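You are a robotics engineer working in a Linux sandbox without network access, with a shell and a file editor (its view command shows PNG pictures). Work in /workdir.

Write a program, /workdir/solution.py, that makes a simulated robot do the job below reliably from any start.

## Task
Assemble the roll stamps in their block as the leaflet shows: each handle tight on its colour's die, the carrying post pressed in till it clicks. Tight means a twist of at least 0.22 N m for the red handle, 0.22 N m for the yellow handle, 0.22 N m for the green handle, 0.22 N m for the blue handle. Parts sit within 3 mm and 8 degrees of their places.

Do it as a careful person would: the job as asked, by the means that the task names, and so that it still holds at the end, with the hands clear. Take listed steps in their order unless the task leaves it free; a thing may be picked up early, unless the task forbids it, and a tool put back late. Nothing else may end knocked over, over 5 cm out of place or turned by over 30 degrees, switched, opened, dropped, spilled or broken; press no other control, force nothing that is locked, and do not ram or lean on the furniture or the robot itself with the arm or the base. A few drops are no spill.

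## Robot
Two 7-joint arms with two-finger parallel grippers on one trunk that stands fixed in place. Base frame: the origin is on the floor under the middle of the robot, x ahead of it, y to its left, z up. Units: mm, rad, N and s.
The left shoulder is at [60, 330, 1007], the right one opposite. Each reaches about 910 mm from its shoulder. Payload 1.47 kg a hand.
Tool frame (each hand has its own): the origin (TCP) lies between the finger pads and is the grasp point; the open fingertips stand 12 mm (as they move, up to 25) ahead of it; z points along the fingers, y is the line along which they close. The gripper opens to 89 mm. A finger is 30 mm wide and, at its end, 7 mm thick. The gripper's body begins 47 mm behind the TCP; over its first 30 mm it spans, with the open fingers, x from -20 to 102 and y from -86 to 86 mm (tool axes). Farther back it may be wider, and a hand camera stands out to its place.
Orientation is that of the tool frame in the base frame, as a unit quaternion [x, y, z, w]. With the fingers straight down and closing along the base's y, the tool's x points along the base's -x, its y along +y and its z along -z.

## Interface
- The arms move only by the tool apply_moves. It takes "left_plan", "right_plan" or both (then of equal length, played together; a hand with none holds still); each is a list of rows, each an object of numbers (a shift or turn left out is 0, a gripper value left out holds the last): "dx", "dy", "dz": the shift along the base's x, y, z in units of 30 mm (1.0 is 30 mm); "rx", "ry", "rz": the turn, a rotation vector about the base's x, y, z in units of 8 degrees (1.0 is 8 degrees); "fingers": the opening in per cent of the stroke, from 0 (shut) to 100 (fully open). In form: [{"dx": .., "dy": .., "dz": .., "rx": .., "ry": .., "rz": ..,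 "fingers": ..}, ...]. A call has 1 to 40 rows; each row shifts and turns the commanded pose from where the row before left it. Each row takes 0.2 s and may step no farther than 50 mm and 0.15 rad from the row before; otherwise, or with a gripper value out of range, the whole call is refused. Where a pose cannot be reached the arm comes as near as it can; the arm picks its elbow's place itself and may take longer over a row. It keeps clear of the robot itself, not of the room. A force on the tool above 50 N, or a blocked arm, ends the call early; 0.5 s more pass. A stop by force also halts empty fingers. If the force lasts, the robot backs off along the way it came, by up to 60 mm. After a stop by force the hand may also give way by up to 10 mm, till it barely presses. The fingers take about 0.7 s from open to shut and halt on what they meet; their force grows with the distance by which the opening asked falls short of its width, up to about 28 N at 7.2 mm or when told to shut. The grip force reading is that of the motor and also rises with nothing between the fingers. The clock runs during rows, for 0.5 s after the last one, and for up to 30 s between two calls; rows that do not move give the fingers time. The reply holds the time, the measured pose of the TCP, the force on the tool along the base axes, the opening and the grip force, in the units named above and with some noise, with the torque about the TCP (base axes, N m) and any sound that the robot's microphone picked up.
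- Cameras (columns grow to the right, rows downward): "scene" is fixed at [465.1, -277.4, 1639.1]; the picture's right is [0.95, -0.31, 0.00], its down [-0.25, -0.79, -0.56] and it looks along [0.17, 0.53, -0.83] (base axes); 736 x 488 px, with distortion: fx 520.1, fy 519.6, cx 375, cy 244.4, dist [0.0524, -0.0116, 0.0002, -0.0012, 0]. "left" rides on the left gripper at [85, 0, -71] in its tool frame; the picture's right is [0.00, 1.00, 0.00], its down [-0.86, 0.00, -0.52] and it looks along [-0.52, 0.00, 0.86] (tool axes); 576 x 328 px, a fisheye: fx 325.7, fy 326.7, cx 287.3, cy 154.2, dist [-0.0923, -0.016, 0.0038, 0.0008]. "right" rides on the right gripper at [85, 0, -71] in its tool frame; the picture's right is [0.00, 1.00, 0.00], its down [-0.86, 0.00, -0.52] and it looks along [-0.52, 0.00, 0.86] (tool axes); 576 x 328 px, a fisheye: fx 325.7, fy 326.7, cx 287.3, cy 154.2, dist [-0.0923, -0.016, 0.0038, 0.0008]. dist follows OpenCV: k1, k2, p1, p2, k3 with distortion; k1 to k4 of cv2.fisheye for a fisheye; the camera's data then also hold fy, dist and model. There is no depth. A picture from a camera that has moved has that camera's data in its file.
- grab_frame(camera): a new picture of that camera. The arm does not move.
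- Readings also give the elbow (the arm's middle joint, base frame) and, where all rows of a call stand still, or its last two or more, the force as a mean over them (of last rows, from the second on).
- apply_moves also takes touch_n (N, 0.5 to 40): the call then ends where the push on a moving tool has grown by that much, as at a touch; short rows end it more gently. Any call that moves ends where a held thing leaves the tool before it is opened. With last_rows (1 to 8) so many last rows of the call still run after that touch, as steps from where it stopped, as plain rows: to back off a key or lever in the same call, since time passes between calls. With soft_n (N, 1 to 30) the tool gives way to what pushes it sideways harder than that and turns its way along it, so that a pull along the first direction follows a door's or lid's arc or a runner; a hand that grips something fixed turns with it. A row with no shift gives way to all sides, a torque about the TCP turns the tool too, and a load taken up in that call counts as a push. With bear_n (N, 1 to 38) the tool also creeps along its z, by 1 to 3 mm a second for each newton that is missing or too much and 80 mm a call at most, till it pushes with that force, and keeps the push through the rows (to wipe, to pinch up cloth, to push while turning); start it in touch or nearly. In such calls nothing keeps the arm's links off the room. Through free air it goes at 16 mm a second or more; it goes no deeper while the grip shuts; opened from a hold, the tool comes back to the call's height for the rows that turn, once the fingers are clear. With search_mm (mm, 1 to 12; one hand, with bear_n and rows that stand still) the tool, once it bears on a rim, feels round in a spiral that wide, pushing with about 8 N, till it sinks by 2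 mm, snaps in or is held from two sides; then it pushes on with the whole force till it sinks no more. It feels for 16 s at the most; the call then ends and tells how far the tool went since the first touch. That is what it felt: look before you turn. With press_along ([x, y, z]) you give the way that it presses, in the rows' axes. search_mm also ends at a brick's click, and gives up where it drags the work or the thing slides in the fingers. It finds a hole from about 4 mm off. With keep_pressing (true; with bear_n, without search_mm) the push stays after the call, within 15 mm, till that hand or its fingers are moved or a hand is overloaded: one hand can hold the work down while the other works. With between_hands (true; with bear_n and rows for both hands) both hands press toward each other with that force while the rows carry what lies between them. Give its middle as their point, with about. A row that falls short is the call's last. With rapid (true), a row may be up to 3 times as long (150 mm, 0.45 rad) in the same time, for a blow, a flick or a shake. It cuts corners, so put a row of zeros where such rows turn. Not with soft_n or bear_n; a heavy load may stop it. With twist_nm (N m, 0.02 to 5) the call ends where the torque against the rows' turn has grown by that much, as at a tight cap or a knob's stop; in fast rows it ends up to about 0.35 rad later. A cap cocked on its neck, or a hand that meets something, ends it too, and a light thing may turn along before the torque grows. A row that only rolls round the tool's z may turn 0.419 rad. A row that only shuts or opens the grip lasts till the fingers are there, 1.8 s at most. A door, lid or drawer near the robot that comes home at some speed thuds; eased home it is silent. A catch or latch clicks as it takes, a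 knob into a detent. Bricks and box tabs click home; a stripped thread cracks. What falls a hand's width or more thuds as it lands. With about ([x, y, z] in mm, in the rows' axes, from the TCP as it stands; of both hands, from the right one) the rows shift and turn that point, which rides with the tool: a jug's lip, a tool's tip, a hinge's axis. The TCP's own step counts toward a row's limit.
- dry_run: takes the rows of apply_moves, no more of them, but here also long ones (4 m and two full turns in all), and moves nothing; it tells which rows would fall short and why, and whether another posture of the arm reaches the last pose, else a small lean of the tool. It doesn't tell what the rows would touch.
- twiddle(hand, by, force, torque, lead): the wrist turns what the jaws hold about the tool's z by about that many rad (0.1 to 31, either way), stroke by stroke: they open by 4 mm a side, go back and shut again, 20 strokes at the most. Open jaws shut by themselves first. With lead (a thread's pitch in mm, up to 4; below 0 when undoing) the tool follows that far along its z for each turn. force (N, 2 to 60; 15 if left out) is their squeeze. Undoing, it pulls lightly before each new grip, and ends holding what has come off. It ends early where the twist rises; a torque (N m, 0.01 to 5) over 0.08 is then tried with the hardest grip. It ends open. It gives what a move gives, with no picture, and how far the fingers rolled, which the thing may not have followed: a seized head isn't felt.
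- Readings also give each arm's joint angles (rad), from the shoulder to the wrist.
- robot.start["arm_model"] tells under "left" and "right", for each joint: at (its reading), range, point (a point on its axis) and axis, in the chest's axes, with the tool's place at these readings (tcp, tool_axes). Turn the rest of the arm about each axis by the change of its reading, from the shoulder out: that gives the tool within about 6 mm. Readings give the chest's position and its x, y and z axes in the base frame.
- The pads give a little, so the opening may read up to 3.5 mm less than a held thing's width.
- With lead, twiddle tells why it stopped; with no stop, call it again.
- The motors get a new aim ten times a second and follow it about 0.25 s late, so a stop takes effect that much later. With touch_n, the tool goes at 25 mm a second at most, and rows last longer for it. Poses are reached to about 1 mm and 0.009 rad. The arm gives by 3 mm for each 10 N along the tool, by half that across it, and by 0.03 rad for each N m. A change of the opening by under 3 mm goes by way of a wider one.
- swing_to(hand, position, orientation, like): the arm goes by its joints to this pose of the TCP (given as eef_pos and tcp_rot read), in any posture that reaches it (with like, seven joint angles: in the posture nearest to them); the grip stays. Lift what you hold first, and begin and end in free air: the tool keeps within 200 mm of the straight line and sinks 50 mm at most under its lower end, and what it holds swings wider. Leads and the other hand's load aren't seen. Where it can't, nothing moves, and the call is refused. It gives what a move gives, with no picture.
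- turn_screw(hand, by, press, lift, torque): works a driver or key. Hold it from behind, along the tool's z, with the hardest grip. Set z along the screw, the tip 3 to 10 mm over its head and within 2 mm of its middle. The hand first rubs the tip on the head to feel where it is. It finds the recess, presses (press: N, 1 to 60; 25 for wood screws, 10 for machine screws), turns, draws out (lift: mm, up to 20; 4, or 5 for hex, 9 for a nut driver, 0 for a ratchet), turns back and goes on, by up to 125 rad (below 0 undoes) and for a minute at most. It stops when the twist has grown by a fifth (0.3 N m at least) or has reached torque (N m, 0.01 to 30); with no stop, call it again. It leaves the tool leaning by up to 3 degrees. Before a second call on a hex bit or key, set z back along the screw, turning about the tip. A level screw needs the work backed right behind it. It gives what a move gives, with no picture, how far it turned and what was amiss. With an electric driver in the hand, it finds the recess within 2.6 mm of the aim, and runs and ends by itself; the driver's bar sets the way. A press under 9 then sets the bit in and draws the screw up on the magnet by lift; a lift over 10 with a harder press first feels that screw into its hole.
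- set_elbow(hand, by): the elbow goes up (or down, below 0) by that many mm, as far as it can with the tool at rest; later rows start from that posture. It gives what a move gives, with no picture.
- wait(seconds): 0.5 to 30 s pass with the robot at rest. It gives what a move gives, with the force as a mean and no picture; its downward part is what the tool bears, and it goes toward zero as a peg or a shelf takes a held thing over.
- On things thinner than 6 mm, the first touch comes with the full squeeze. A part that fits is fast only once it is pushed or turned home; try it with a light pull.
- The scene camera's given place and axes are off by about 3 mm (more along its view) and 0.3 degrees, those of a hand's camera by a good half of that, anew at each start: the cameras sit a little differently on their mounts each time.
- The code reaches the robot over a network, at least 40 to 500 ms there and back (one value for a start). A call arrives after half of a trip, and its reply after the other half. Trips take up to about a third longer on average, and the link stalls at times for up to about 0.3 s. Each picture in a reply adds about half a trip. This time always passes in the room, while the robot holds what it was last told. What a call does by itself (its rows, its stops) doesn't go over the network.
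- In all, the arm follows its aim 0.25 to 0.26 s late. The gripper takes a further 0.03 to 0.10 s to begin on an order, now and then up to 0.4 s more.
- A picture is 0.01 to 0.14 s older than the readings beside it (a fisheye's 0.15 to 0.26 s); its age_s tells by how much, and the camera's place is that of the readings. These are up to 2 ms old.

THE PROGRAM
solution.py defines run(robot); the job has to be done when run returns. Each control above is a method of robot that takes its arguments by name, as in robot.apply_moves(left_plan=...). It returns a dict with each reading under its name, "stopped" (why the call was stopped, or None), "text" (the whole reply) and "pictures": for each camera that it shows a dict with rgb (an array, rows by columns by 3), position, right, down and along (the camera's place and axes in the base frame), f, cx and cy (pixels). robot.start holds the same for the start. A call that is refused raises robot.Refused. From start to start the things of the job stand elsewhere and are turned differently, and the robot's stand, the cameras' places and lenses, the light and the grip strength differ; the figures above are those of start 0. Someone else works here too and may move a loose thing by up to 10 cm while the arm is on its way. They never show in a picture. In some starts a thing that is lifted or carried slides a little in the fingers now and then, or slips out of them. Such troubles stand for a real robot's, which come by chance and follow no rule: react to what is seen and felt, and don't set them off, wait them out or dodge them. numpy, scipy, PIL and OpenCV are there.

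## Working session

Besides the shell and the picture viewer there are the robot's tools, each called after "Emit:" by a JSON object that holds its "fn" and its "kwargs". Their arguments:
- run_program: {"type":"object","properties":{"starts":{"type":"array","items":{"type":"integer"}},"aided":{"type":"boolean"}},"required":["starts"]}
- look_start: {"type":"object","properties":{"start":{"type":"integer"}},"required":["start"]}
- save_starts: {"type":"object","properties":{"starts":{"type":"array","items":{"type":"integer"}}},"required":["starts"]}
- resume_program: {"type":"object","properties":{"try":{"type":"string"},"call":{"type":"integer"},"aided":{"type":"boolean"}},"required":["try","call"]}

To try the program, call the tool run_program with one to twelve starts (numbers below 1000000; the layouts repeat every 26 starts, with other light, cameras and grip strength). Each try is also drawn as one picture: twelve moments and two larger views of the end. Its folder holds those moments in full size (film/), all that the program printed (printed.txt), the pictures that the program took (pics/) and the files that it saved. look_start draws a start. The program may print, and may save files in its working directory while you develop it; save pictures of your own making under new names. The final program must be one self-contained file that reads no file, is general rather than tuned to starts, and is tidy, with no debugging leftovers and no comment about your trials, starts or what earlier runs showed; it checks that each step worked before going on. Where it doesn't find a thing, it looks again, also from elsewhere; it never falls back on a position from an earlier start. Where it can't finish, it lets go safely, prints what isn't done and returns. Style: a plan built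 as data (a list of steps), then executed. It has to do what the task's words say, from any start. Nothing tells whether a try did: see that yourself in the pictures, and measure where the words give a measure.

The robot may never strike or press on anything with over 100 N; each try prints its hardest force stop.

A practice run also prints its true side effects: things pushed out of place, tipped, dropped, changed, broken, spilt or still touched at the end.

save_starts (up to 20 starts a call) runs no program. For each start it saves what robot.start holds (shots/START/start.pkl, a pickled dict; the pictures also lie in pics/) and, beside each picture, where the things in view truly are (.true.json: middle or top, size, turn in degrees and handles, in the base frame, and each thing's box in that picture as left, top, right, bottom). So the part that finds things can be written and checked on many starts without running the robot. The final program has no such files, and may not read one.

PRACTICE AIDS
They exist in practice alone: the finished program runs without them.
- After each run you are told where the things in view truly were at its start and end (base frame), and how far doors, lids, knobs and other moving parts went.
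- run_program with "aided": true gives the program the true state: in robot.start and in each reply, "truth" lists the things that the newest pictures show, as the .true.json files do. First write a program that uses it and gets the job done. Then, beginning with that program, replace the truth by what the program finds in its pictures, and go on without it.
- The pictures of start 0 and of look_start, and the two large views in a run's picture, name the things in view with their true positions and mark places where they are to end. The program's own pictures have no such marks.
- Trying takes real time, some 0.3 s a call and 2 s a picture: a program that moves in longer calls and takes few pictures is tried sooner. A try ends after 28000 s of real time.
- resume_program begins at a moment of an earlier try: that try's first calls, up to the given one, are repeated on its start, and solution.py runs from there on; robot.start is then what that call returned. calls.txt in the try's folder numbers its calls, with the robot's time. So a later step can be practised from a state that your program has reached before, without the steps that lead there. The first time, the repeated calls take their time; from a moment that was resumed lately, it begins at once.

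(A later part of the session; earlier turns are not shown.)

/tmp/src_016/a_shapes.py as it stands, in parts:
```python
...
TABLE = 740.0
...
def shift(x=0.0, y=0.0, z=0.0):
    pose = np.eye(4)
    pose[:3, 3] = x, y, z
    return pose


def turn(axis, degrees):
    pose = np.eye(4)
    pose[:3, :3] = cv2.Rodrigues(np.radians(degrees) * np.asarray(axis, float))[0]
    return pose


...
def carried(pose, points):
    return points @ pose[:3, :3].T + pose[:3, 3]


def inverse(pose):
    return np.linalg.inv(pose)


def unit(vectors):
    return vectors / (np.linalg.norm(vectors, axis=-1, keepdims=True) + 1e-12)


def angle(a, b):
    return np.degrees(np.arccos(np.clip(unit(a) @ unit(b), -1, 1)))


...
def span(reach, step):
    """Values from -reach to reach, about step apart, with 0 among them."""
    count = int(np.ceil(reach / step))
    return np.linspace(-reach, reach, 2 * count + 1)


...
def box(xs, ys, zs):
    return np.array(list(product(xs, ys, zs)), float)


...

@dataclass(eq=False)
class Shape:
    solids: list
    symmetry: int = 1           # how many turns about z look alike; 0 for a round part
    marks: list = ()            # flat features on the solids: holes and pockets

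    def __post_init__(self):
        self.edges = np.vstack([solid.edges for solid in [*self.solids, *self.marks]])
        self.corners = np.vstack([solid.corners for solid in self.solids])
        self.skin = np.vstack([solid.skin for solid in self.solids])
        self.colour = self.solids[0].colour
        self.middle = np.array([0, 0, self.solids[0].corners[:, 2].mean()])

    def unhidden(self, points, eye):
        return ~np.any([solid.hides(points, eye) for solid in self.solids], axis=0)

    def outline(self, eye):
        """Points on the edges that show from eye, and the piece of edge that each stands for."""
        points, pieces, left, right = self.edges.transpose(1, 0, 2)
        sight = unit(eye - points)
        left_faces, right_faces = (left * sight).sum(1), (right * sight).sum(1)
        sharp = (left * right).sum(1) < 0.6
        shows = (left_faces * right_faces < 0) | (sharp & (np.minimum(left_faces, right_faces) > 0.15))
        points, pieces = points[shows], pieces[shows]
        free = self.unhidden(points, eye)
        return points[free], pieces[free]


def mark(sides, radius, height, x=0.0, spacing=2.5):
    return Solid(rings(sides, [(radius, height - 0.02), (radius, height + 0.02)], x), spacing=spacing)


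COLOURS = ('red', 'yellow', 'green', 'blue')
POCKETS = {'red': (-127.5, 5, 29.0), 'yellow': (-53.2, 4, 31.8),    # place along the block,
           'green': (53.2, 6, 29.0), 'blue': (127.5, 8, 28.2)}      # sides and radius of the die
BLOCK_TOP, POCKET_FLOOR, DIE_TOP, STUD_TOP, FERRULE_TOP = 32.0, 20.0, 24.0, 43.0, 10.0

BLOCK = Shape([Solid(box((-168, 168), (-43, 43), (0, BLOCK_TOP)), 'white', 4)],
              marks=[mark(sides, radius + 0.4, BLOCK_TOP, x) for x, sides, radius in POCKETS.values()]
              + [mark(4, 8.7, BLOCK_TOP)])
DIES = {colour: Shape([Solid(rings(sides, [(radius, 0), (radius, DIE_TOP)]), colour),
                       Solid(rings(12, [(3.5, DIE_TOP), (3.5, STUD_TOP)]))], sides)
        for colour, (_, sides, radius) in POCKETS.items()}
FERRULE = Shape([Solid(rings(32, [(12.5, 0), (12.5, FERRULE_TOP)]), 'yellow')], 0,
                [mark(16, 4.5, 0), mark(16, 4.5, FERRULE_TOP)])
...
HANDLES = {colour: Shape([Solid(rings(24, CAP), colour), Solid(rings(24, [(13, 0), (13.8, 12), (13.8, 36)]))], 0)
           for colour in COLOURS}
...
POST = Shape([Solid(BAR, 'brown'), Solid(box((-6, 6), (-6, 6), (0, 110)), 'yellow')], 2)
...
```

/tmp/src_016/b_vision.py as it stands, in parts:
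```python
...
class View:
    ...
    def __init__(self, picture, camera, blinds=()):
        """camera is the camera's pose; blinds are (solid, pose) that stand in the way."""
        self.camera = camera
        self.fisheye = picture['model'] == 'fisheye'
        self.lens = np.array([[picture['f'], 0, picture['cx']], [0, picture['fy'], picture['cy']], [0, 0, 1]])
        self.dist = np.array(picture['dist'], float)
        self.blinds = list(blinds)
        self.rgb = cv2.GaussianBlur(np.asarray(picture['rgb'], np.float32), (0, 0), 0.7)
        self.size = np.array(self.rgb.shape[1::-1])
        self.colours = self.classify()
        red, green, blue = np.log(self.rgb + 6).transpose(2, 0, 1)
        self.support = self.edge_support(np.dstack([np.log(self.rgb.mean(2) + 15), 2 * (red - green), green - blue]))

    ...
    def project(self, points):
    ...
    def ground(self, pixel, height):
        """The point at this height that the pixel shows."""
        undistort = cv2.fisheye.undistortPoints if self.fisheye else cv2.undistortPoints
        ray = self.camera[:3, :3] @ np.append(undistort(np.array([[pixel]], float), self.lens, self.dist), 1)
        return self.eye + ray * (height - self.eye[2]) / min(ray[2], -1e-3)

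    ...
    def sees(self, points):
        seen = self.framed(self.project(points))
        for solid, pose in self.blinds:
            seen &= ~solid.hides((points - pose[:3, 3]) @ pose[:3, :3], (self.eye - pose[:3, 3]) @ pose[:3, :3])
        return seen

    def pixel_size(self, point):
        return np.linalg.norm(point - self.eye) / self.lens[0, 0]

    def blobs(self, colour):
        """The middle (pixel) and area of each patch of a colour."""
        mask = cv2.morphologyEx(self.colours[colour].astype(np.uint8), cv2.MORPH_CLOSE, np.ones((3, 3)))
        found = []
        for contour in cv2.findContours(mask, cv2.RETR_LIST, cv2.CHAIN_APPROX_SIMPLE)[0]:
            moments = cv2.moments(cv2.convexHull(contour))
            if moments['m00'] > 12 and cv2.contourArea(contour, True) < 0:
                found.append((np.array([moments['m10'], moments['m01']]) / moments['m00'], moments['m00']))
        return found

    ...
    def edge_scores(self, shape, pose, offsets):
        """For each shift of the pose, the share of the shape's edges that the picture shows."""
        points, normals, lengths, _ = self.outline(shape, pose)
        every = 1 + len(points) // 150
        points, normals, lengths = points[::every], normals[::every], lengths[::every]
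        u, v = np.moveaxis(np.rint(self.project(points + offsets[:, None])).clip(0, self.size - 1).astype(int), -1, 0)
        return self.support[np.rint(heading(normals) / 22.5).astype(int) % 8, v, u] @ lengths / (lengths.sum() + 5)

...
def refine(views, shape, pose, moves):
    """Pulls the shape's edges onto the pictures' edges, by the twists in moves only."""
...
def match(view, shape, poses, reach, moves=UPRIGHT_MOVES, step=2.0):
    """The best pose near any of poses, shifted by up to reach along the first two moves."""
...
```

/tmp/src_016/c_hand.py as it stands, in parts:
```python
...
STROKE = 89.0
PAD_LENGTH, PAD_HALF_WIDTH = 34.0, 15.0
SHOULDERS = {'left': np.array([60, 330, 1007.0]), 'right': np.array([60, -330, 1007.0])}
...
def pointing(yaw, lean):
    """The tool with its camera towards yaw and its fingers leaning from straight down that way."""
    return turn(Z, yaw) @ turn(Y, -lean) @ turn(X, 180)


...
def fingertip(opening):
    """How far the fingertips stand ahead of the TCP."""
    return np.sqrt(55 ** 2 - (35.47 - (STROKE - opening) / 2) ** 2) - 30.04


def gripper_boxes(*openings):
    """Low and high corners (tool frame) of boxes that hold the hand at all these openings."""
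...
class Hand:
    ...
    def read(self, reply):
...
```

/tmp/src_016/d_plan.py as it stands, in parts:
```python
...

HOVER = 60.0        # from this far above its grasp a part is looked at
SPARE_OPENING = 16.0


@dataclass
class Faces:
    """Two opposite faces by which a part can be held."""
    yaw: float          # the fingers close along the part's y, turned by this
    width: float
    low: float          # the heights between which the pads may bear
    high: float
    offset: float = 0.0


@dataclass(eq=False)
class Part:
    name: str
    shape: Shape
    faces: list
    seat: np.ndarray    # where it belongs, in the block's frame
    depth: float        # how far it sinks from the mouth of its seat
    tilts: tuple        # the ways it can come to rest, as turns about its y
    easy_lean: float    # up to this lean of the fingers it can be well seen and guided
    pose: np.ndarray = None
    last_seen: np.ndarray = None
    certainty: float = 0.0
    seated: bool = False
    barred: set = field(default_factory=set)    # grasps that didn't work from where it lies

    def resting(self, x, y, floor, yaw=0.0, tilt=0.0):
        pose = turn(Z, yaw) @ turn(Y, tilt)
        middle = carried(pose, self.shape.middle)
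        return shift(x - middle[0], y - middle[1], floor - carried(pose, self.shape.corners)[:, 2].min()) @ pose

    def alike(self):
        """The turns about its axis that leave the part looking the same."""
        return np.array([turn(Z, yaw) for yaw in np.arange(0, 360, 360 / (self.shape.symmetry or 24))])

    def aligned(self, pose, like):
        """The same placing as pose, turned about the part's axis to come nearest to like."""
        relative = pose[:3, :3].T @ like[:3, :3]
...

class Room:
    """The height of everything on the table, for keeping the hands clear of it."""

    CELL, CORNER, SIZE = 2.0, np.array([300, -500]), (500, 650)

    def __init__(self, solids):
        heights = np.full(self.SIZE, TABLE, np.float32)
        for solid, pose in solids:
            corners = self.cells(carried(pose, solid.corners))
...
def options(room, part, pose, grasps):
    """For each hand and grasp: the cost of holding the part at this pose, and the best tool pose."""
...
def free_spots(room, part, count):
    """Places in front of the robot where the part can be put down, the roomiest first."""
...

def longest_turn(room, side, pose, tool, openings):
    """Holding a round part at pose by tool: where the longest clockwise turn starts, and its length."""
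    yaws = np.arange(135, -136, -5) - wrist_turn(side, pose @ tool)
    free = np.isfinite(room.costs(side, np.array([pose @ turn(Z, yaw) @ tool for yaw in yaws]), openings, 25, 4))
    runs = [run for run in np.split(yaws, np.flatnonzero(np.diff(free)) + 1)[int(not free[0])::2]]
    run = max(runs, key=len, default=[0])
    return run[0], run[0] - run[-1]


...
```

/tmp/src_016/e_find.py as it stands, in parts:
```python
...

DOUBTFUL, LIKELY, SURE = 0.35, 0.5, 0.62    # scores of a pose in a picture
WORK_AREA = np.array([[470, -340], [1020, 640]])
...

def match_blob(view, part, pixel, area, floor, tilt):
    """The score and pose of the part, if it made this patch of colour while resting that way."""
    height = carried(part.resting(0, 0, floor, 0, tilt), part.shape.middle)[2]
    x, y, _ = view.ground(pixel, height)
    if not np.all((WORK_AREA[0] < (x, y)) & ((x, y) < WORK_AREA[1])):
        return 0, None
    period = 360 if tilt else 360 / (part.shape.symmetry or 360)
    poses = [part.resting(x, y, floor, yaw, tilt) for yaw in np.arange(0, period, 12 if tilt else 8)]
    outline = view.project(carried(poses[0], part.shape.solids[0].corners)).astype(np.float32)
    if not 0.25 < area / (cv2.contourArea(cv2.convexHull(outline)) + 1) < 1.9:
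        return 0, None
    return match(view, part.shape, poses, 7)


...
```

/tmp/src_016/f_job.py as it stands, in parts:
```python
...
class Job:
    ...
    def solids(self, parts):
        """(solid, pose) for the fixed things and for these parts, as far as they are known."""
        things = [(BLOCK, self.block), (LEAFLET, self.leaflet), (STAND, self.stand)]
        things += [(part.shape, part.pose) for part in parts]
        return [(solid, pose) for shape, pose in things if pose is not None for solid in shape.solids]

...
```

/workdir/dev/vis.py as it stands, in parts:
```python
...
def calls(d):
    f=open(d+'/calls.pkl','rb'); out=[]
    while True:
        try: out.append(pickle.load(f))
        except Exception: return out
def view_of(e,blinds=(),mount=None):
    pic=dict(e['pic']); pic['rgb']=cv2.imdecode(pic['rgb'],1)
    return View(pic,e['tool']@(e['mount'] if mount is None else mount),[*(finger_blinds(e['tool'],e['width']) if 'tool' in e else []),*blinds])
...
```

```bash
cd /workdir; cat > /tmp/ed.py <<'E'
def sub(p, old, new, count=1):
    p='/workdir/src/'+p; s=open(p).read(); assert old in s, (p, old[:60]); open(p,'w').write(s.replace(old,new,count))
def block(p, start, end, new):
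    p='/workdir/src/'+p; s=open(p).read(); a=s.index(start); b=s.index(end,a) if end else len(s); open(p,'w').write(s[:a]+new+s[b:])
E
cp /tmp/ed.py dev/ed.py; python3 - <<'E'
exec(open('/workdir/dev/ed.py').read())
p='d_plan.py'
block(p,'HOVER = 60.0','class Room:','''HOVER = 60.0        # from this far above its grasp a part is looked at
SPARE_OPENING, TIGHT_OPENING = 16.0, 7.0
ANY_LEAN = range(-170, 181, 10)


@dataclass
class Faces:
    """Two opposite faces by which a part can be held."""
    yaw: float          # the fingers close along the part's y, turned by this
    width: float
    low: float          # the heights between which the pads may bear
    high: float
    offset: float = 0.0
    leans: range = ANY_LEAN


@dataclass(eq=False)
class Part:
    name: str
    shape: Shape
    faces: list
    seat: np.ndarray    # where it belongs, in the block's frame
    depth: float        # how far it sinks from the mouth of its seat
    rests: list         # the ways it can lie on a table, upright first
    easy_lean: float    # up to this lean of the fingers it can be well seen and guided
    tip: float = 0.0    # set down with this tilt, it tips onto its foot by itself
    pose: np.ndarray = None
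    certainty: float = 0.0
    last_seen: np.ndarray = None
    seated: bool = False
    barred: set = field(default_factory=set)    # grasps that didn't work from where it lies

    def resting(self, x, y, floor, attitude=np.eye(4)):
        """Its pose with this attitude, its middle at x, y and its lowest point on the floor."""
        middle, corners = carried(attitude, self.shape.middle), carried(attitude, self.shape.corners)
        return shift(x - middle[0], y - middle[1], floor - corners[:, 2].min()) @ attitude

    def alike(self):
        """The turns about its axis that leave the part looking the same."""
        return np.array([turn(Z, yaw) for yaw in np.arange(0, 360, 360 / (self.shape.symmetry or 24))])

    def aligned(self, pose, like):
        """The same placing as pose, turned about the part's axis to come nearest to like."""
        relative = pose[:3, :3].T @ like[:3, :3]
        yaw = np.degrees(np.arctan2(relative[1, 0] - relative[0, 1], relative[0, 0] + relative[1, 1]))
        pitch = 360 / self.shape.symmetry if self.shape.symmetry else 1e-6
        return pose @ turn(Z, pitch * round(yaw / pitch))


def make_parts():
    parts, upright = [], np.eye(4)
    for colour, (x, sides, radius) in POCKETS.items():
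        flat = radius * np.cos(np.pi / sides)
        far = radius if sides % 2 else flat
        faces = [Faces(yaw, flat + far, low, DIE_TOP, (far - flat) / 2, leans) for yaw in (0, 180)[:1 + sides % 2]
                 for low, leans in [(14.5, range(-30, 31, 10)), (3, ANY_LEAN)]]
        on_stud = 180 - np.degrees(np.arctan2(STUD_TOP - DIE_TOP, flat - STUD_RADIUS))
        top = POCKET_FLOOR + DIE_TOP
        parts += [Part(f'{colour} die', DIES[colour], faces, shift(x, 0, POCKET_FLOOR), 12,
                       [upright, turn(X, 90), turn(X, on_stud)], 15, 45),
                  Part(f'{colour} ferrule', FERRULE, [Faces(0, 25, 2, FERRULE_TOP)], shift(x, 0, top), 19,
                       [upright, turn(Y, 90)], 20, 45),
                  Part(f'{colour} handle', HANDLES[colour], [Faces(0, 34, 42, 52)], shift(x, 0, top + 15), 4,
                       [upright, turn(Y, 84)], 15)]
    bar = [Faces(0, 54, 111, 123), Faces(90, 16, 111, 123)]
    return parts + [Part('post', POST, bar, shift(0, 0, POCKET_FLOOR) @ turn(Z, 90), 12, [upright, turn(Y, 89)], 20)]


@dataclass(eq=False)
class Grasp:
    key: tuple          # the yaw of the faces and the lean
    tool: np.ndarray    # the tool's pose in the part's frame
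    width: float
    opening: float
    cost: float


def grasp_at(faces, lean, depth, aside=0.0):
    """The tool with the middle of the faces depth behind its tips, aside towards their lower corner."""
    return (shift(0, faces.offset, (faces.low + faces.high) / 2) @ pointing(faces.yaw, lean)
            @ shift(aside * np.sign(lean), 0, depth - fingertip(faces.width)))


def grasps_of(part, spare):
    """The ways to hold a part, with the fingers opening by spare more than its width."""
    grasps, upright = [], part.pose[2, 2] > 0.95
    for faces in part.faces:
        for lean, aside in product(faces.leans, (0, 5, 10)):
            if (aside and not 0 < abs(lean) < 60) or (upright and abs(lean) > 60):
                continue
            slant = np.radians(min(abs(lean), 60))
            shallow = ((faces.high - faces.low) / 2 - (PAD_HALF_WIDTH - aside) * np.sin(slant)) / np.cos(slant)
            for depth in (shallow, 7, 12, 17) if abs(lean) < 90 else (7, 12):
                tool = grasp_at(faces, lean, depth, aside)
                x, _, z = carried(inverse(tool), box([0], [0], np.linspace(faces.low, faces.high, 40))).T
                behind = fingertip(faces.width) - z
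                overlap = (faces.high - faces.low) * np.mean((abs(x) < PAD_HALF_WIDTH) & (behind > 0) & (behind < PAD_LENGTH))
                body, skin = gripper_boxes(faces.width)[:3], carried(inverse(tool), part.shape.skin)[:, None]
                if overlap > 4.5 and not np.all((skin > body[:, 0] - 4) & (skin < body[:, 1] + 4), 2).any():
                    cost = (0.5 * max(0, 9 - overlap) + 0.008 * aside ** 2 + 0.05 * abs(depth - 14)
                            + (min(abs(lean), 50) / 50) ** 2)
                    grasps.append(Grasp((faces.yaw, lean), tool, faces.width, min(STROKE, faces.width + spare), cost))
    return grasps


''')
block(p,'@dataclass\nclass Transfer:','def longest_turn(','''@dataclass
class Transfer:
    side: str
    grasp: Grasp
    pick: np.ndarray        # the tool's pose at the part
    place: np.ndarray       # the part's pose where it is let go
    ending: str             # 'seat', 'rest', or 'tip' where the part then tips onto its foot


def plan_transfer(room, part, seat, seating_side, spare):
    """The first move on the easiest way to the seat, which may lead over rests on the table; or None."""
    grasps = grasps_of(part, spare)
    choices = list(product(SHOULDERS, grasps))
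    (first, picks), (last, seats) = (options(room, part, pose, grasps) for pose in (part.pose, seat))
    first[[(side, grasp.key) in part.barred for side, grasp in choices]] = np.inf
    last += [(max(0, abs(grasp.key[1]) - part.easy_lean) / 5) ** 2 if side == seating_side else np.inf
             for side, grasp in choices]
    never = np.full(len(choices), np.inf)
    stops = [(first, never, None, None), (never, last, seats, 'seat')]      # costs to take and to put

    def easiest(bound):
        taking, putting = (np.array([stop[k] for stop in stops]) for k in (0, 1))
        totals, previous = dijkstra((putting[:, None] + taking).min(2) + 4, indices=1, return_predecessors=True)
        if totals[0] < bound:
            _, costs, tools, ending = stops[previous[0]]
            best = (first + costs).argmin()
            side, grasp = choices[best]
            return Transfer(side, grasp, picks[best], tools[best] @ inverse(grasp.tool), ending)

    if np.isinf(first).all() or (direct := easiest(10)):
        return None if np.isinf(first).all() else direct
    spots = free_spots(room, part, 5)
    for spot in spots:
        costs, tools = options(room, part, part.resting(*spot), grasps)
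        stops.append((costs, costs, tools, 'rest'))
    if part.pose[2, 2] > 0.95 or easiest(22):
        return easiest(np.inf)
    lying = min(part.rests[1:], key=lambda rest: abs(rest[2, 2] - part.pose[2, 2]))
    for (spot, standing), yaw in product(zip(spots[:2], stops[2:4]), range(0, 360, 45)):
        costs, tools = options(room, part, part.resting(*spot, turn(Z, yaw) @ lying), grasps)
        stops.append((costs, costs, tools, 'rest'))
        if part.tip:
            stops.append((standing[0] + 1, *options(room, part, part.resting(*spot, turn(Z, yaw) @ turn(Y, part.tip)), grasps), 'tip'))
    return easiest(np.inf)


''')
sub(p,'''    if np.isinf(first).all() or (direct := easiest(10)):
        return None if np.isinf(first).all() else direct
''','''    if np.isinf(first).all() or easiest(10):
        return easiest(10)
''')
sub('a_shapes.py','''BLOCK_TOP, POCKET_FLOOR, DIE_TOP, STUD_TOP, FERRULE_TOP = 32.0, 20.0, 24.0, 43.0, 10.0''','''BLOCK_TOP, POCKET_FLOOR, DIE_TOP, STUD_TOP, STUD_RADIUS, FERRULE_TOP = 32.0, 20.0, 24.0, 43.0, 3.5, 10.0''')
sub('a_shapes.py',"[(3.5, DIE_TOP), (3.5, STUD_TOP)]","[(STUD_RADIUS, DIE_TOP), (STUD_RADIUS, STUD_TOP)]")
p='e_find.py'
block(p,'def match_blob(',None,'''def match_blob(view, part, pixel, area, floor, rest):
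    """The score and pose of the part, if it made this patch of colour while resting that way."""
    x, y, _ = view.ground(pixel, carried(part.resting(0, 0, floor, rest), part.shape.middle)[2])
    if not np.all((WORK_AREA[0] < (x, y)) & ((x, y) < WORK_AREA[1])):
        return 0, None
    yaws = np.arange(0, 360 / (part.shape.symmetry or 360), 8) if rest[2, 2] == 1 else np.arange(0, 360, 12)
    poses = [part.resting(x, y, floor, turn(Z, yaw) @ rest) for yaw in yaws]
    outline = view.project(carried(poses[0], part.shape.solids[0].corners)).astype(np.float32)
    if not 0.25 < area / (cv2.contourArea(cv2.convexHull(outline)) + 1) < 1.9:
        return 0, None
    return match(view, part.shape, poses, 7)


def sightings(view, kinds, block):
    """(score, shape, pose, eye) for each way in which one of these parts explains a patch of colour."""
    found = []
    for colour in {part.shape.colour for part in kinds}:
        for pixel, area in view.blobs(colour):
            floors = [TABLE]
            if np.all(abs(carried(inverse(block), view.ground(pixel, TABLE + BLOCK_TOP + 12))[:2]) < (178, 53)):
                floors += [TABLE + BLOCK_TOP]
            best = 0
            for rest, part, floor in product(range(3), kinds, floors):
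                if part.shape.colour == colour and rest < len(part.rests) and not (rest and best > PLAIN):
                    score, pose = match_blob(view, part, pixel, area, floor, part.rests[rest])
                    best = max(best, score)
                    if score > LIKELY:
                        found.append((score - 0.04 * bool(rest), part.shape, pose, view.eye))
    return found


def crossings(views, colour):
    """Points where the sight lines to patches of a colour meet, those that most views agree on first."""
    lines = [(view.eye, unit(view.ground(pixel, TABLE) - view.eye)) for view in views for pixel, _ in view.blobs(colour)]
    points = []
    for (a, u), (b, v) in combinations(lines, 2):
        if angle(u, v) > 10 and np.linalg.norm(a - b) > 1:
            s, t = np.linalg.lstsq(np.c_[u, -v], b - a, rcond=None)[0]
            point = (a + s * u + b + t * v) / 2
            if np.linalg.norm(a + s * u - point) < 5 and TABLE < point[2] < TABLE + 140:
                points.append(point)
    points, found = np.array(points), []
    while len(points):
        close = np.linalg.norm(points[:, None] - points, axis=2) < 15
        group = close[close.sum(1).argmax()]
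        found.append(np.median(points[group], axis=0))
        points = points[~group]
    return found


def sighting_at(views, shape, point):
    """The best sighting of a shape with its middle near the point, whatever its attitude."""
    views = sorted((view for view in views if view.sees(point[None])[0]), key=lambda view: view.pixel_size(point))[:3]
    if len(views) < 2:
        return 0.0, shape, shift(*point), point + Z
    rolls = np.arange(0, 360 / (shape.symmetry or 360), 15)
    poses = [shift(*point) @ turn(Z, yaw) @ turn(Y, tilt) @ turn(Z, roll - yaw) @ shift(*-shape.middle)
             for tilt in range(0, 166, 15) for yaw in np.arange(0, 360, 15 / max(np.sin(np.radians(tilt)), 0.04)) for roll in rolls]
    poses = [pose for pose in poses if carried(pose, shape.corners)[:, 2].min() > TABLE - 9]
    offsets = box(span(6, 1.5), span(6, 1.5), [0])
    scores = [sum(view.edge_scores(shape, pose, offsets @ view.camera[:3, :3].T).max() for view in views[:2]) for pose in poses]
    results = [(0.0, shift(*point))]
    for index in np.argsort(scores)[-8:]:
        pose, around = poses[index], box(*[span(6, 1.5)] * 3)
        pose = shift(*around[sum(view.edge_scores(shape, pose, around) for view in views).argmax()]) @ pose
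        for _ in range(2):
            pose = refine(views, shape, pose, np.eye(6))
        results.append((np.mean([view.score(shape, pose) for view in views]), pose))
    score, pose = max(results, key=lambda result: result[0])
    return score, shape, pose, views[0].eye


''')
sub(p,"DOUBTFUL, LIKELY, SURE = 0.35, 0.5, 0.62 ","DOUBTFUL, LIKELY, SURE, PLAIN = 0.35, 0.5, 0.62, 0.75 ")
p='b_vision.py'
sub(p,'''        """The middle (pixel) and area of each patch of a colour."""
        mask = cv2.morphologyEx(self.colours[colour].astype(np.uint8), cv2.MORPH_CLOSE, np.ones((3, 3)))
''','''        """The middle (pixel) and area of each patch of a colour that no known thing accounts for."""
        mask = cv2.morphologyEx(self.colours[colour].astype(np.uint8), cv2.MORPH_CLOSE, np.ones((3, 3)))
        for solid, pose in self.known:
            if solid.colour == colour:
                hull = cv2.convexHull(np.rint(self.project(carried(pose, solid.corners))).astype(np.int32))
                cv2.polylines(cv2.fillConvexPoly(mask, hull, 0), [hull], True, 0, 5)
''')
sub(p,'''        self.blinds = list(blinds)
''','''        self.blinds, self.known = list(blinds), []
''')
E
cat > dev/t1.py <<'E'
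exec(open('/workdir/dev/vis.py').read())
C=calls('runs/016_start4'); pics=[e for n,name,kw,rep,e in C if name=='grab_frame']
views=[view_of(pics[k-1]) for k in (35,36,37,38,39,40,49,50)]
P={p.name:p for p in make_parts()}; part=P['green die']; blk=pics[45]['block']
for v in views:
    for sc,sh,pose,eye in sightings(v,[part],blk): print('%.2f tilt %.0f'%(sc,angle(pose[:3,2],Z)),carried(pose,sh.middle).round(1),end=' | ')
    print()
t=time.time()
for pt in crossings(views,'green'):
    sc,sh,pose,eye=sighting_at(views,part.shape,pt); print(pt.round(),'%.2f tilt %.0f'%(sc,angle(pose[:3,2],Z)),carried(pose,sh.middle).round(1),time.time()-t)
E
python3 dev/t1.py
```

```text
0.53 tilt 139 [839.3 408.6 765.6] | 
0.52 tilt 0 [844.7 414.1 752. ] | 0.52 tilt 139 [842.3 412.9 765.6] | 

0.65 tilt 0 [838.2 409.7 752. ] | 0.56 tilt 139 [838.3 412.5 765.6] | 
0.55 tilt 139 [839.3 413.  765.6] | 
0.60 tilt 139 [841.  412.8 765.6] | 
0.56 tilt 0 [841.1 410.6 752. ] | 0.61 tilt 139 [838.9 412.4 765.6] | 
0.62 tilt 0 [838.8 410.7 752. ] | 0.59 tilt 139 [839.3 412.4 765.6] | 
[839. 411. 764.] 0.72 tilt 135 [839.3 411.8 761.7] 3.8291499614715576
[823. -21. 790.] 0.34 tilt 101 [822.2 -16.4 800. ] 7.782810926437378
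[912.  84. 800.] 0.13 tilt 76 [920.   84.8 797.9] 10.497383832931519
[915. -68. 803.] 0.11 tilt 73 [912.7 -66.1 807.6] 13.379207372665405
[924.  84. 819.] 0.08 tilt 119 [918.   87.  814.8] 16.52550435066223
[823. -40. 765.] 0.30 tilt 76 [824.5 -32.8 757.7] 19.97006607055664
```

```bash
cd /workdir && cat dev/build.sh && wc -l src/* && cat src/a_shapes.py
```

```text
#!/bin/bash
cd /workdir; cat src/*.py > solution.py; [ "$1" = debug ] && cat dev/debug.py >> solution.py; python3 -c "import ast;ast.parse(open('solution.py').read())"; wc -l solution.py
  177 src/a_shapes.py
  202 src/b_vision.py
  200 src/c_hand.py
  239 src/d_plan.py
  112 src/e_find.py
  461 src/f_job.py
 1391 total
"""Assembles the roll stamps: dies into the block, ferrules, handles, then the carrying post.

Lengths are in mm and angles in degrees. A pose is a 4 x 4 matrix. A part's frame has its
origin in the middle of its foot and z along its axis.
"""
from dataclasses import dataclass, field
from itertools import combinations, product

import cv2
import numpy as np
from scipy.sparse.csgraph import dijkstra
from scipy.spatial import ConvexHull
from scipy.spatial.transform import Rotation

TABLE = 740.0
X, Y, Z = np.eye(3)


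# ---------------------------------------------------------------- poses

def shift(x=0.0, y=0.0, z=0.0):
    pose = np.eye(4)
    pose[:3, 3] = x, y, z
    return pose


def turn(axis, degrees):
    pose = np.eye(4)
    pose[:3, :3] = cv2.Rodrigues(np.radians(degrees) * np.asarray(axis, float))[0]
    return pose


def raised(pose, height):
    return shift(z=height) @ pose


def twisted(pose, twist, centre):
    """The pose after a shift twist[:3] and a turn twist[3:] about the point centre."""
    return shift(*(centre + twist[:3])) @ turn(twist[3:], 1) @ shift(*-centre) @ pose


def carried(pose, points):
    return points @ pose[:3, :3].T + pose[:3, 3]


def inverse(pose):
    return np.linalg.inv(pose)


def unit(vectors):
    return vectors / (np.linalg.norm(vectors, axis=-1, keepdims=True) + 1e-12)


def angle(a, b):
    return np.degrees(np.arccos(np.clip(unit(a) @ unit(b), -1, 1)))


def heading(vector):
    return np.degrees(np.arctan2(vector[..., 1], vector[..., 0]))


def wrapped(degrees):
    return (degrees + 180) % 360 - 180


def apart(a, b):
    return np.linalg.norm(a[:3, 3] - b[:3, 3])


def span(reach, step):
    """Values from -reach to reach, about step apart, with 0 among them."""
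    count = int(np.ceil(reach / step))
    return np.linspace(-reach, reach, 2 * count + 1)


# ---------------------------------------------------------------- shapes

def rings(sides, profile, x=0.0):
    """Corners of regular polygons at each (radius, height), with one side facing -y."""
    a = np.radians(-90 + (np.arange(sides) + 0.5) * 360 / sides)
    return np.array([(x + r * c, r * s, z) for r, z in profile for c, s in zip(np.cos(a), np.sin(a))])


def box(xs, ys, zs):
    return np.array(list(product(xs, ys, zs)), float)


class Solid:
    """A convex body, with points along its edges and on its faces."""

    def __init__(self, corners, colour=None, spacing=2.5):
        hull = ConvexHull(corners)
        self.corners, self.colour = corners[hull.vertices], colour
        self.planes = np.unique(hull.equations.round(5), axis=0)
        normals, edges, skin = hull.equations[:, :3], [], []
        for i, triangle in enumerate(hull.simplices):
            for k, j in enumerate(hull.neighbors[i]):
                if i < j and normals[i] @ normals[j] < 0.9999:
                    a, b = corners[np.delete(triangle, k)]
                    count = max(1, round(np.linalg.norm(b - a) / spacing))
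                    edges += [(a + (b - a) * (m + 0.5) / count, (b - a) / count, normals[i], normals[j])
                              for m in range(count)]
            count = int(np.ceil(np.ptp(corners[triangle], axis=0).max() / spacing))
            skin += [np.array([u, v, count - u - v]) @ corners[triangle] / count
                     for u in range(count + 1) for v in range(count + 1 - u)]
        self.edges = np.array(edges)
        skin = np.vstack([self.corners, skin])
        self.skin = skin[np.unique(np.round(skin / (2 * spacing)), axis=0, return_index=True)[1]]

    def placed(self, pose):
        return Solid(carried(pose, self.corners), self.colour)

    def hides(self, points, eye):
        room = -(points @ self.planes[:, :3].T + self.planes[:, 3]) - 0.15
        rate = (eye - points) @ self.planes[:, :3].T + 1e-9
        enter = np.where(rate < 0, room / rate, 0).max(axis=1)
        leave = np.where(rate > 0, room / rate, 1).min(axis=1)
        return enter < leave


@dataclass(eq=False)
class Shape:
    solids: list
    symmetry: int = 1           # how many turns about z look alike; 0 for a round part
    marks: list = ()            # flat features on the solids: holes and pockets

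    def __post_init__(self):
        self.edges = np.vstack([solid.edges for solid in [*self.solids, *self.marks]])
        self.corners = np.vstack([solid.corners for solid in self.solids])
        self.skin = np.vstack([solid.skin for solid in self.solids])
        self.colour = self.solids[0].colour
        self.middle = np.array([0, 0, self.solids[0].corners[:, 2].mean()])

    def unhidden(self, points, eye):
        return ~np.any([solid.hides(points, eye) for solid in self.solids], axis=0)

    def outline(self, eye):
        """Points on the edges that show from eye, and the piece of edge that each stands for."""
        points, pieces, left, right = self.edges.transpose(1, 0, 2)
        sight = unit(eye - points)
        left_faces, right_faces = (left * sight).sum(1), (right * sight).sum(1)
        sharp = (left * right).sum(1) < 0.6
        shows = (left_faces * right_faces < 0) | (sharp & (np.minimum(left_faces, right_faces) > 0.15))
        points, pieces = points[shows], pieces[shows]
        free = self.unhidden(points, eye)
        return points[free], pieces[free]


def mark(sides, radius, height, x=0.0, spacing=2.5):
    return Solid(rings(sides, [(radius, height - 0.02), (radius, height + 0.02)], x), spacing=spacing)


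COLOURS = ('red', 'yellow', 'green', 'blue')
POCKETS = {'red': (-127.5, 5, 29.0), 'yellow': (-53.2, 4, 31.8),    # place along the block,
           'green': (53.2, 6, 29.0), 'blue': (127.5, 8, 28.2)}      # sides and radius of the die
BLOCK_TOP, POCKET_FLOOR, DIE_TOP, STUD_TOP, STUD_RADIUS, FERRULE_TOP = 32.0, 20.0, 24.0, 43.0, 3.5, 10.0

BLOCK = Shape([Solid(box((-168, 168), (-43, 43), (0, BLOCK_TOP)), 'white', 4)],
              marks=[mark(sides, radius + 0.4, BLOCK_TOP, x) for x, sides, radius in POCKETS.values()]
              + [mark(4, 8.7, BLOCK_TOP)])
DIES = {colour: Shape([Solid(rings(sides, [(radius, 0), (radius, DIE_TOP)]), colour),
                       Solid(rings(12, [(STUD_RADIUS, DIE_TOP), (STUD_RADIUS, STUD_TOP)]))], sides)
        for colour, (_, sides, radius) in POCKETS.items()}
FERRULE = Shape([Solid(rings(32, [(12.5, 0), (12.5, FERRULE_TOP)]), 'yellow')], 0,
                [mark(16, 4.5, 0), mark(16, 4.5, FERRULE_TOP)])
CAP = [(14.2, 36), (17, 42), (17, 52), (15.6, 55.6), (11, 58.3), (4, 60)]
HANDLES = {colour: Shape([Solid(rings(24, CAP), colour), Solid(rings(24, [(13, 0), (13.8, 12), (13.8, 36)]))], 0)
           for colour in COLOURS}
BAR = np.vstack([box((-x, x), (-y, y), (117 - z, 117 + z))
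                 for x, y, z in [(8, 24, 4), (5, 27, 4), (5, 24, 7), (7, 26, 6)]])
POST = Shape([Solid(BAR, 'brown'), Solid(box((-6, 6), (-6, 6), (0, 110)), 'yellow')], 2)
STAND = Shape([Solid(box((-28, 28), (-28, 28), (0, 26)))], 4)
STAND_FLOOR = 6.0
LEAFLET = Shape([Solid(np.array([(x + dx, y, z) for x, z in [(0, 1), (135, 265)]
                                 for y in (-210, 210) for dx in (0, 1)], float), 'white', 7)])
```

```bash
cd /workdir && cat src/b_vision.py
```

```text
# ---------------------------------------------------------------- vision

UPRIGHT_MOVES = np.eye(6)[[0, 1, 5]]    # what is free for a thing that rests on a level surface
WOOD = np.array([0.8, 0.63, 0.38])


class View:
    """A picture with its camera, its colours and its edges."""

    def __init__(self, picture, camera, blinds=()):
        """camera is the camera's pose; blinds are (solid, pose) that stand in the way."""
        self.camera = camera
        self.fisheye = picture['model'] == 'fisheye'
        self.lens = np.array([[picture['f'], 0, picture['cx']], [0, picture['fy'], picture['cy']], [0, 0, 1]])
        self.dist = np.array(picture['dist'], float)
        self.blinds, self.known = list(blinds), []
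        self.rgb = cv2.GaussianBlur(np.asarray(picture['rgb'], np.float32), (0, 0), 0.7)
        self.size = np.array(self.rgb.shape[1::-1])
        self.colours = self.classify()
        red, green, blue = np.log(self.rgb + 6).transpose(2, 0, 1)
        self.support = self.edge_support(np.dstack([np.log(self.rgb.mean(2) + 15), 2 * (red - green), green - blue]))

    @property
    def eye(self):
        return self.camera[:3, 3]

    def classify(self):
        """Masks of the parts' colours, with the picture balanced on the wood of the table."""
        spots = self.project(box(np.arange(480, 1000, 6), np.arange(-300, 600, 6), [TABLE]))
        u, v = spots[self.framed(spots)].astype(int).T
        samples = self.rgb[v, u]
        wood = samples[(samples[:, 0] > 1.1 * samples[:, 1]) & (samples[:, 1] > 1.28 * samples[:, 2])]
        balance = WOOD / np.median(wood, axis=0) if len(wood) > 10 else 1 / 255
        hue, saturation, value = cv2.split(cv2.cvtColor((self.rgb * balance).astype(np.float32), cv2.COLOR_RGB2HSV))
        tinted = (saturation > 0.2) & (value > 0.09)
        return {'red': tinted & ((hue < 17) | (hue > 340)) & (saturation > 0.3),
                'brown': tinted & (hue > 17) & (hue < 29) & (value < 0.62) & (saturation > 0.3),
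                'yellow': tinted & (hue > 27) & (hue < 65) & (saturation + 0.03 * (hue - 35) > 0.65),
                'green': tinted & (hue > 70) & (hue < 160),
                'blue': (saturation > 0.1) & (value > 0.09) & (hue > 185) & (hue < 245),
                'white': (saturation < 0.27) & (value > 0.5),
                'dark': (saturation < 0.35) & (value < 0.47)}

    @staticmethod
    def edge_support(tones):
        """For eight directions, how surely each pixel lies on an edge across that direction."""
        gu, gv = (cv2.Sobel(tones, cv2.CV_32F, *order, scale=1 / 8) for order in ((1, 0), (0, 1)))
        uu, uv, vv = (cv2.GaussianBlur((p * q).sum(2), (0, 0), 0.6) for p, q in ((gu, gu), (gu, gv), (gv, gv)))
        energy = uu + vv
        energy = energy + 0.02 ** 2 + 0.25 * cv2.dilate(energy, np.ones((5, 5)))
        return np.array([1.25 * np.maximum(0, (uu - vv) * np.cos(a) + 2 * uv * np.sin(a)) / energy
                         for a in np.arange(8, dtype=np.float32) * np.float32(np.pi / 4)])

    def project(self, points):
        x, y, z = np.moveaxis((points - self.eye) @ self.camera[:3, :3], -1, 0)
        k = self.dist
        if self.fisheye:
            r = np.hypot(x, y) + 1e-9
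            t = np.arctan2(r, z).clip(0, 1.3)
            scale = t * np.polyval([k[3], k[2], k[1], k[0], 1], t * t) / r
            u, v = x * scale, y * scale
        else:
            x, y = (x / np.maximum(z, 1)).clip(-1.5, 1.5), (y / np.maximum(z, 1)).clip(-1.5, 1.5)
            r2 = x * x + y * y
            scale = np.polyval([k[4], k[1], k[0], 1], r2)
            u = x * scale + 2 * k[2] * x * y + k[3] * (r2 + 2 * x * x)
            v = y * scale + 2 * k[3] * x * y + k[2] * (r2 + 2 * y * y)
        return np.stack([u, v], -1) * self.lens.diagonal()[:2] + self.lens[:2, 2]

    def ground(self, pixel, height):
        """The point at this height that the pixel shows."""
        undistort = cv2.fisheye.undistortPoints if self.fisheye else cv2.undistortPoints
        ray = self.camera[:3, :3] @ np.append(undistort(np.array([[pixel]], float), self.lens, self.dist), 1)
        return self.eye + ray * (height - self.eye[2]) / min(ray[2], -1e-3)

    def framed(self, pixels):
        return np.all((pixels > 4) & (pixels < self.size - 5), axis=-1)

    def sees(self, points):
        seen = self.framed(self.project(points))
        for solid, pose in self.blinds:
            seen &= ~solid.hides((points - pose[:3, 3]) @ pose[:3, :3], (self.eye - pose[:3, 3]) @ pose[:3, :3])
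        return seen

    def pixel_size(self, point):
        return np.linalg.norm(point - self.eye) / self.lens[0, 0]

    def blobs(self, colour):
        """The middle (pixel) and area of each patch of a colour that no known thing accounts for."""
        mask = cv2.morphologyEx(self.colours[colour].astype(np.uint8), cv2.MORPH_CLOSE, np.ones((3, 3)))
        for solid, pose in self.known:
            if solid.colour == colour:
                hull = cv2.convexHull(np.rint(self.project(carried(pose, solid.corners))).astype(np.int32))
                cv2.polylines(cv2.fillConvexPoly(mask, hull, 0), [hull], True, 0, 5)
        found = []
        for contour in cv2.findContours(mask, cv2.RETR_LIST, cv2.CHAIN_APPROX_SIMPLE)[0]:
            moments = cv2.moments(cv2.convexHull(contour))
            if moments['m00'] > 12 and cv2.contourArea(contour, True) < 0:
                found.append((np.array([moments['m10'], moments['m01']]) / moments['m00'], moments['m00']))
        return found

    def outline(self, shape, pose):
        """The shape's edges in view: points, their normals and lengths in pixels, share in view."""
        points, pieces = shape.outline(carried(inverse(pose), self.eye))
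        points, pieces = carried(pose, points), pieces @ pose[:3, :3].T
        seen = self.sees(points)
        points, pieces = points[seen], pieces[seen]
        along = self.project(points + pieces / 2) - self.project(points - pieces / 2)
        return points, unit(along[:, ::-1] * [1, -1]), np.linalg.norm(along, axis=1), seen.mean()

    def edge_scores(self, shape, pose, offsets):
        """For each shift of the pose, the share of the shape's edges that the picture shows."""
        points, normals, lengths, _ = self.outline(shape, pose)
        every = 1 + len(points) // 150
        points, normals, lengths = points[::every], normals[::every], lengths[::every]
        u, v = np.moveaxis(np.rint(self.project(points + offsets[:, None])).clip(0, self.size - 1).astype(int), -1, 0)
        return self.support[np.rint(heading(normals) / 22.5).astype(int) % 8, v, u] @ lengths / (lengths.sum() + 5)

    def colour_share(self, shape, pose):
        """The share of the shape's coloured faces that has the right colour in the picture."""
        right, eye = [], carried(inverse(pose), self.eye)
        for solid in shape.solids:
            if solid.colour:
                skin, centre = solid.skin[shape.unhidden(solid.skin, eye)], solid.corners.mean(0)
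                points = carried(pose, centre + 0.8 * (skin - centre))
                u, v = np.rint(self.project(points[self.sees(points)])).astype(int).T
                right += list(self.colours[solid.colour][v, u])
        return np.mean(right) if right else 0.0

    def score(self, shape, pose):
        """How well the picture bears out this pose, from 0 to 1."""
        edges = self.edge_scores(shape, pose, np.zeros((1, 3)))[0]
        _, _, lengths, share = self.outline(shape, pose)
        return edges * min(1, self.colour_share(shape, pose) / 0.4) * min(1, max(share / 0.45, lengths.sum() / 300))

    def edge_misses(self, shape, pose, blur):
        """For points on the shape's edges: the way to the picture's nearest edge (pixels), the
        weight of that finding, and how the edge moves in the picture for a shift of the point."""
        points, normals, lengths, _ = self.outline(shape, pose)
        if not len(points):
            return points, lengths, lengths, points
        pixels, steps = self.project(points), np.arange(-6, 6.1, 0.5)
        line = (pixels[:, None] + normals[:, None] * steps[:, None]).astype(np.float32)
        profile = cv2.remap(self.rgb, line, None, cv2.INTER_CUBIC, borderMode=cv2.BORDER_REPLICATE)
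        slope = np.linalg.norm(profile[:, 2:] - profile[:, :-2], axis=2)
        before, peak, after = slope[:, :-2], slope[:, 1:-1], slope[:, 2:]
        misses = steps[2:-2] + 0.25 * (after - before) / np.maximum(2 * peak - before - after, 1e-6)
        weights = (peak >= np.maximum(before, after)) * peak ** 2 / (peak ** 2 + 8 ** 2) / (1 + (misses / blur) ** 2) ** 2
        best = np.arange(len(points)), weights.argmax(1)
        rates = np.stack([((self.project(points + 0.1 * axis) - pixels) * normals).sum(1) / 0.1 for axis in (X, Y, Z)], 1)
        return points, misses[best].clip(-6, 6), weights[best] * np.minimum(lengths, 6) / 6, rates


def twist_rates(points, rates, centre):
    return np.hstack([rates, np.cross(points - centre, rates) * np.pi / 180])


def weighted_solution(rates, misses, weights, damping):
    return np.linalg.solve((rates.T * weights) @ rates + np.diag(damping), (rates.T * weights) @ misses)


def refine(views, shape, pose, moves):
    """Pulls the shape's edges onto the pictures' edges, by the twists in moves only."""
    for blur in (3, 2, 1.5, 1, 1, 0.7):
        points, misses, weights, rates = map(np.concatenate, zip(*[view.edge_misses(shape, pose, blur) for view in views]))
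        centre = carried(pose, shape.middle)
        step = weighted_solution(twist_rates(points, rates, centre) @ moves.T, misses, weights, [0.05] * len(moves))
        pose = twisted(pose, step @ moves, centre)
    return pose


def match(view, shape, poses, reach, moves=UPRIGHT_MOVES, step=2.0):
    """The best pose near any of poses, shifted by up to reach along the first two moves."""
    steps = span(reach, step * view.pixel_size(poses[0][:3, 3]))
    offsets = np.array(list(product(steps, steps))) @ moves[:2, :3]
    scores = np.array([view.edge_scores(shape, pose, offsets) for pose in poses])
    results = []
    for index in np.argsort(-scores.max(1))[:2]:
        pose = refine([view], shape, shift(*offsets[scores[index].argmax()]) @ poses[index], moves)
        results.append((view.score(shape, pose), pose))
    return max(results, key=lambda result: result[0])


def calibrate(views, block):
    """Fits the block's pose and the camera's seat on the hand to views from several sides."""
    given, seat = [view.camera for view in views], np.zeros(6)
    stiffness = np.array([0, 0, 0, 0.3, 0.3, 0.3, 30, 30, 30])
    for blur in (3, 3, 2, 2, 1.5, 1, 1, 0.7, 0.7):
        rows = []
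        for view in views:
            points, misses, weights, rates = view.edge_misses(BLOCK, block, blur)
            of_camera = -twist_rates(points, rates, view.eye) @ np.kron(np.eye(2), view.camera[:3, :3])
            rows.append((np.hstack([twist_rates(points, rates, block[:3, 3]) @ UPRIGHT_MOVES.T, of_camera]), misses, weights))
        rows.append((np.eye(9), np.r_[0, 0, 0, -seat], stiffness))
        step = weighted_solution(*map(np.concatenate, zip(*rows)), [0.05] * 9)
        block, seat = twisted(block, step[:3] @ UPRIGHT_MOVES, block[:3, 3]), seat + step[3:]
        mount = twisted(np.eye(4), seat, np.zeros(3))
        for view, camera in zip(views, given):
            view.camera = camera @ mount
    return block, mount
```

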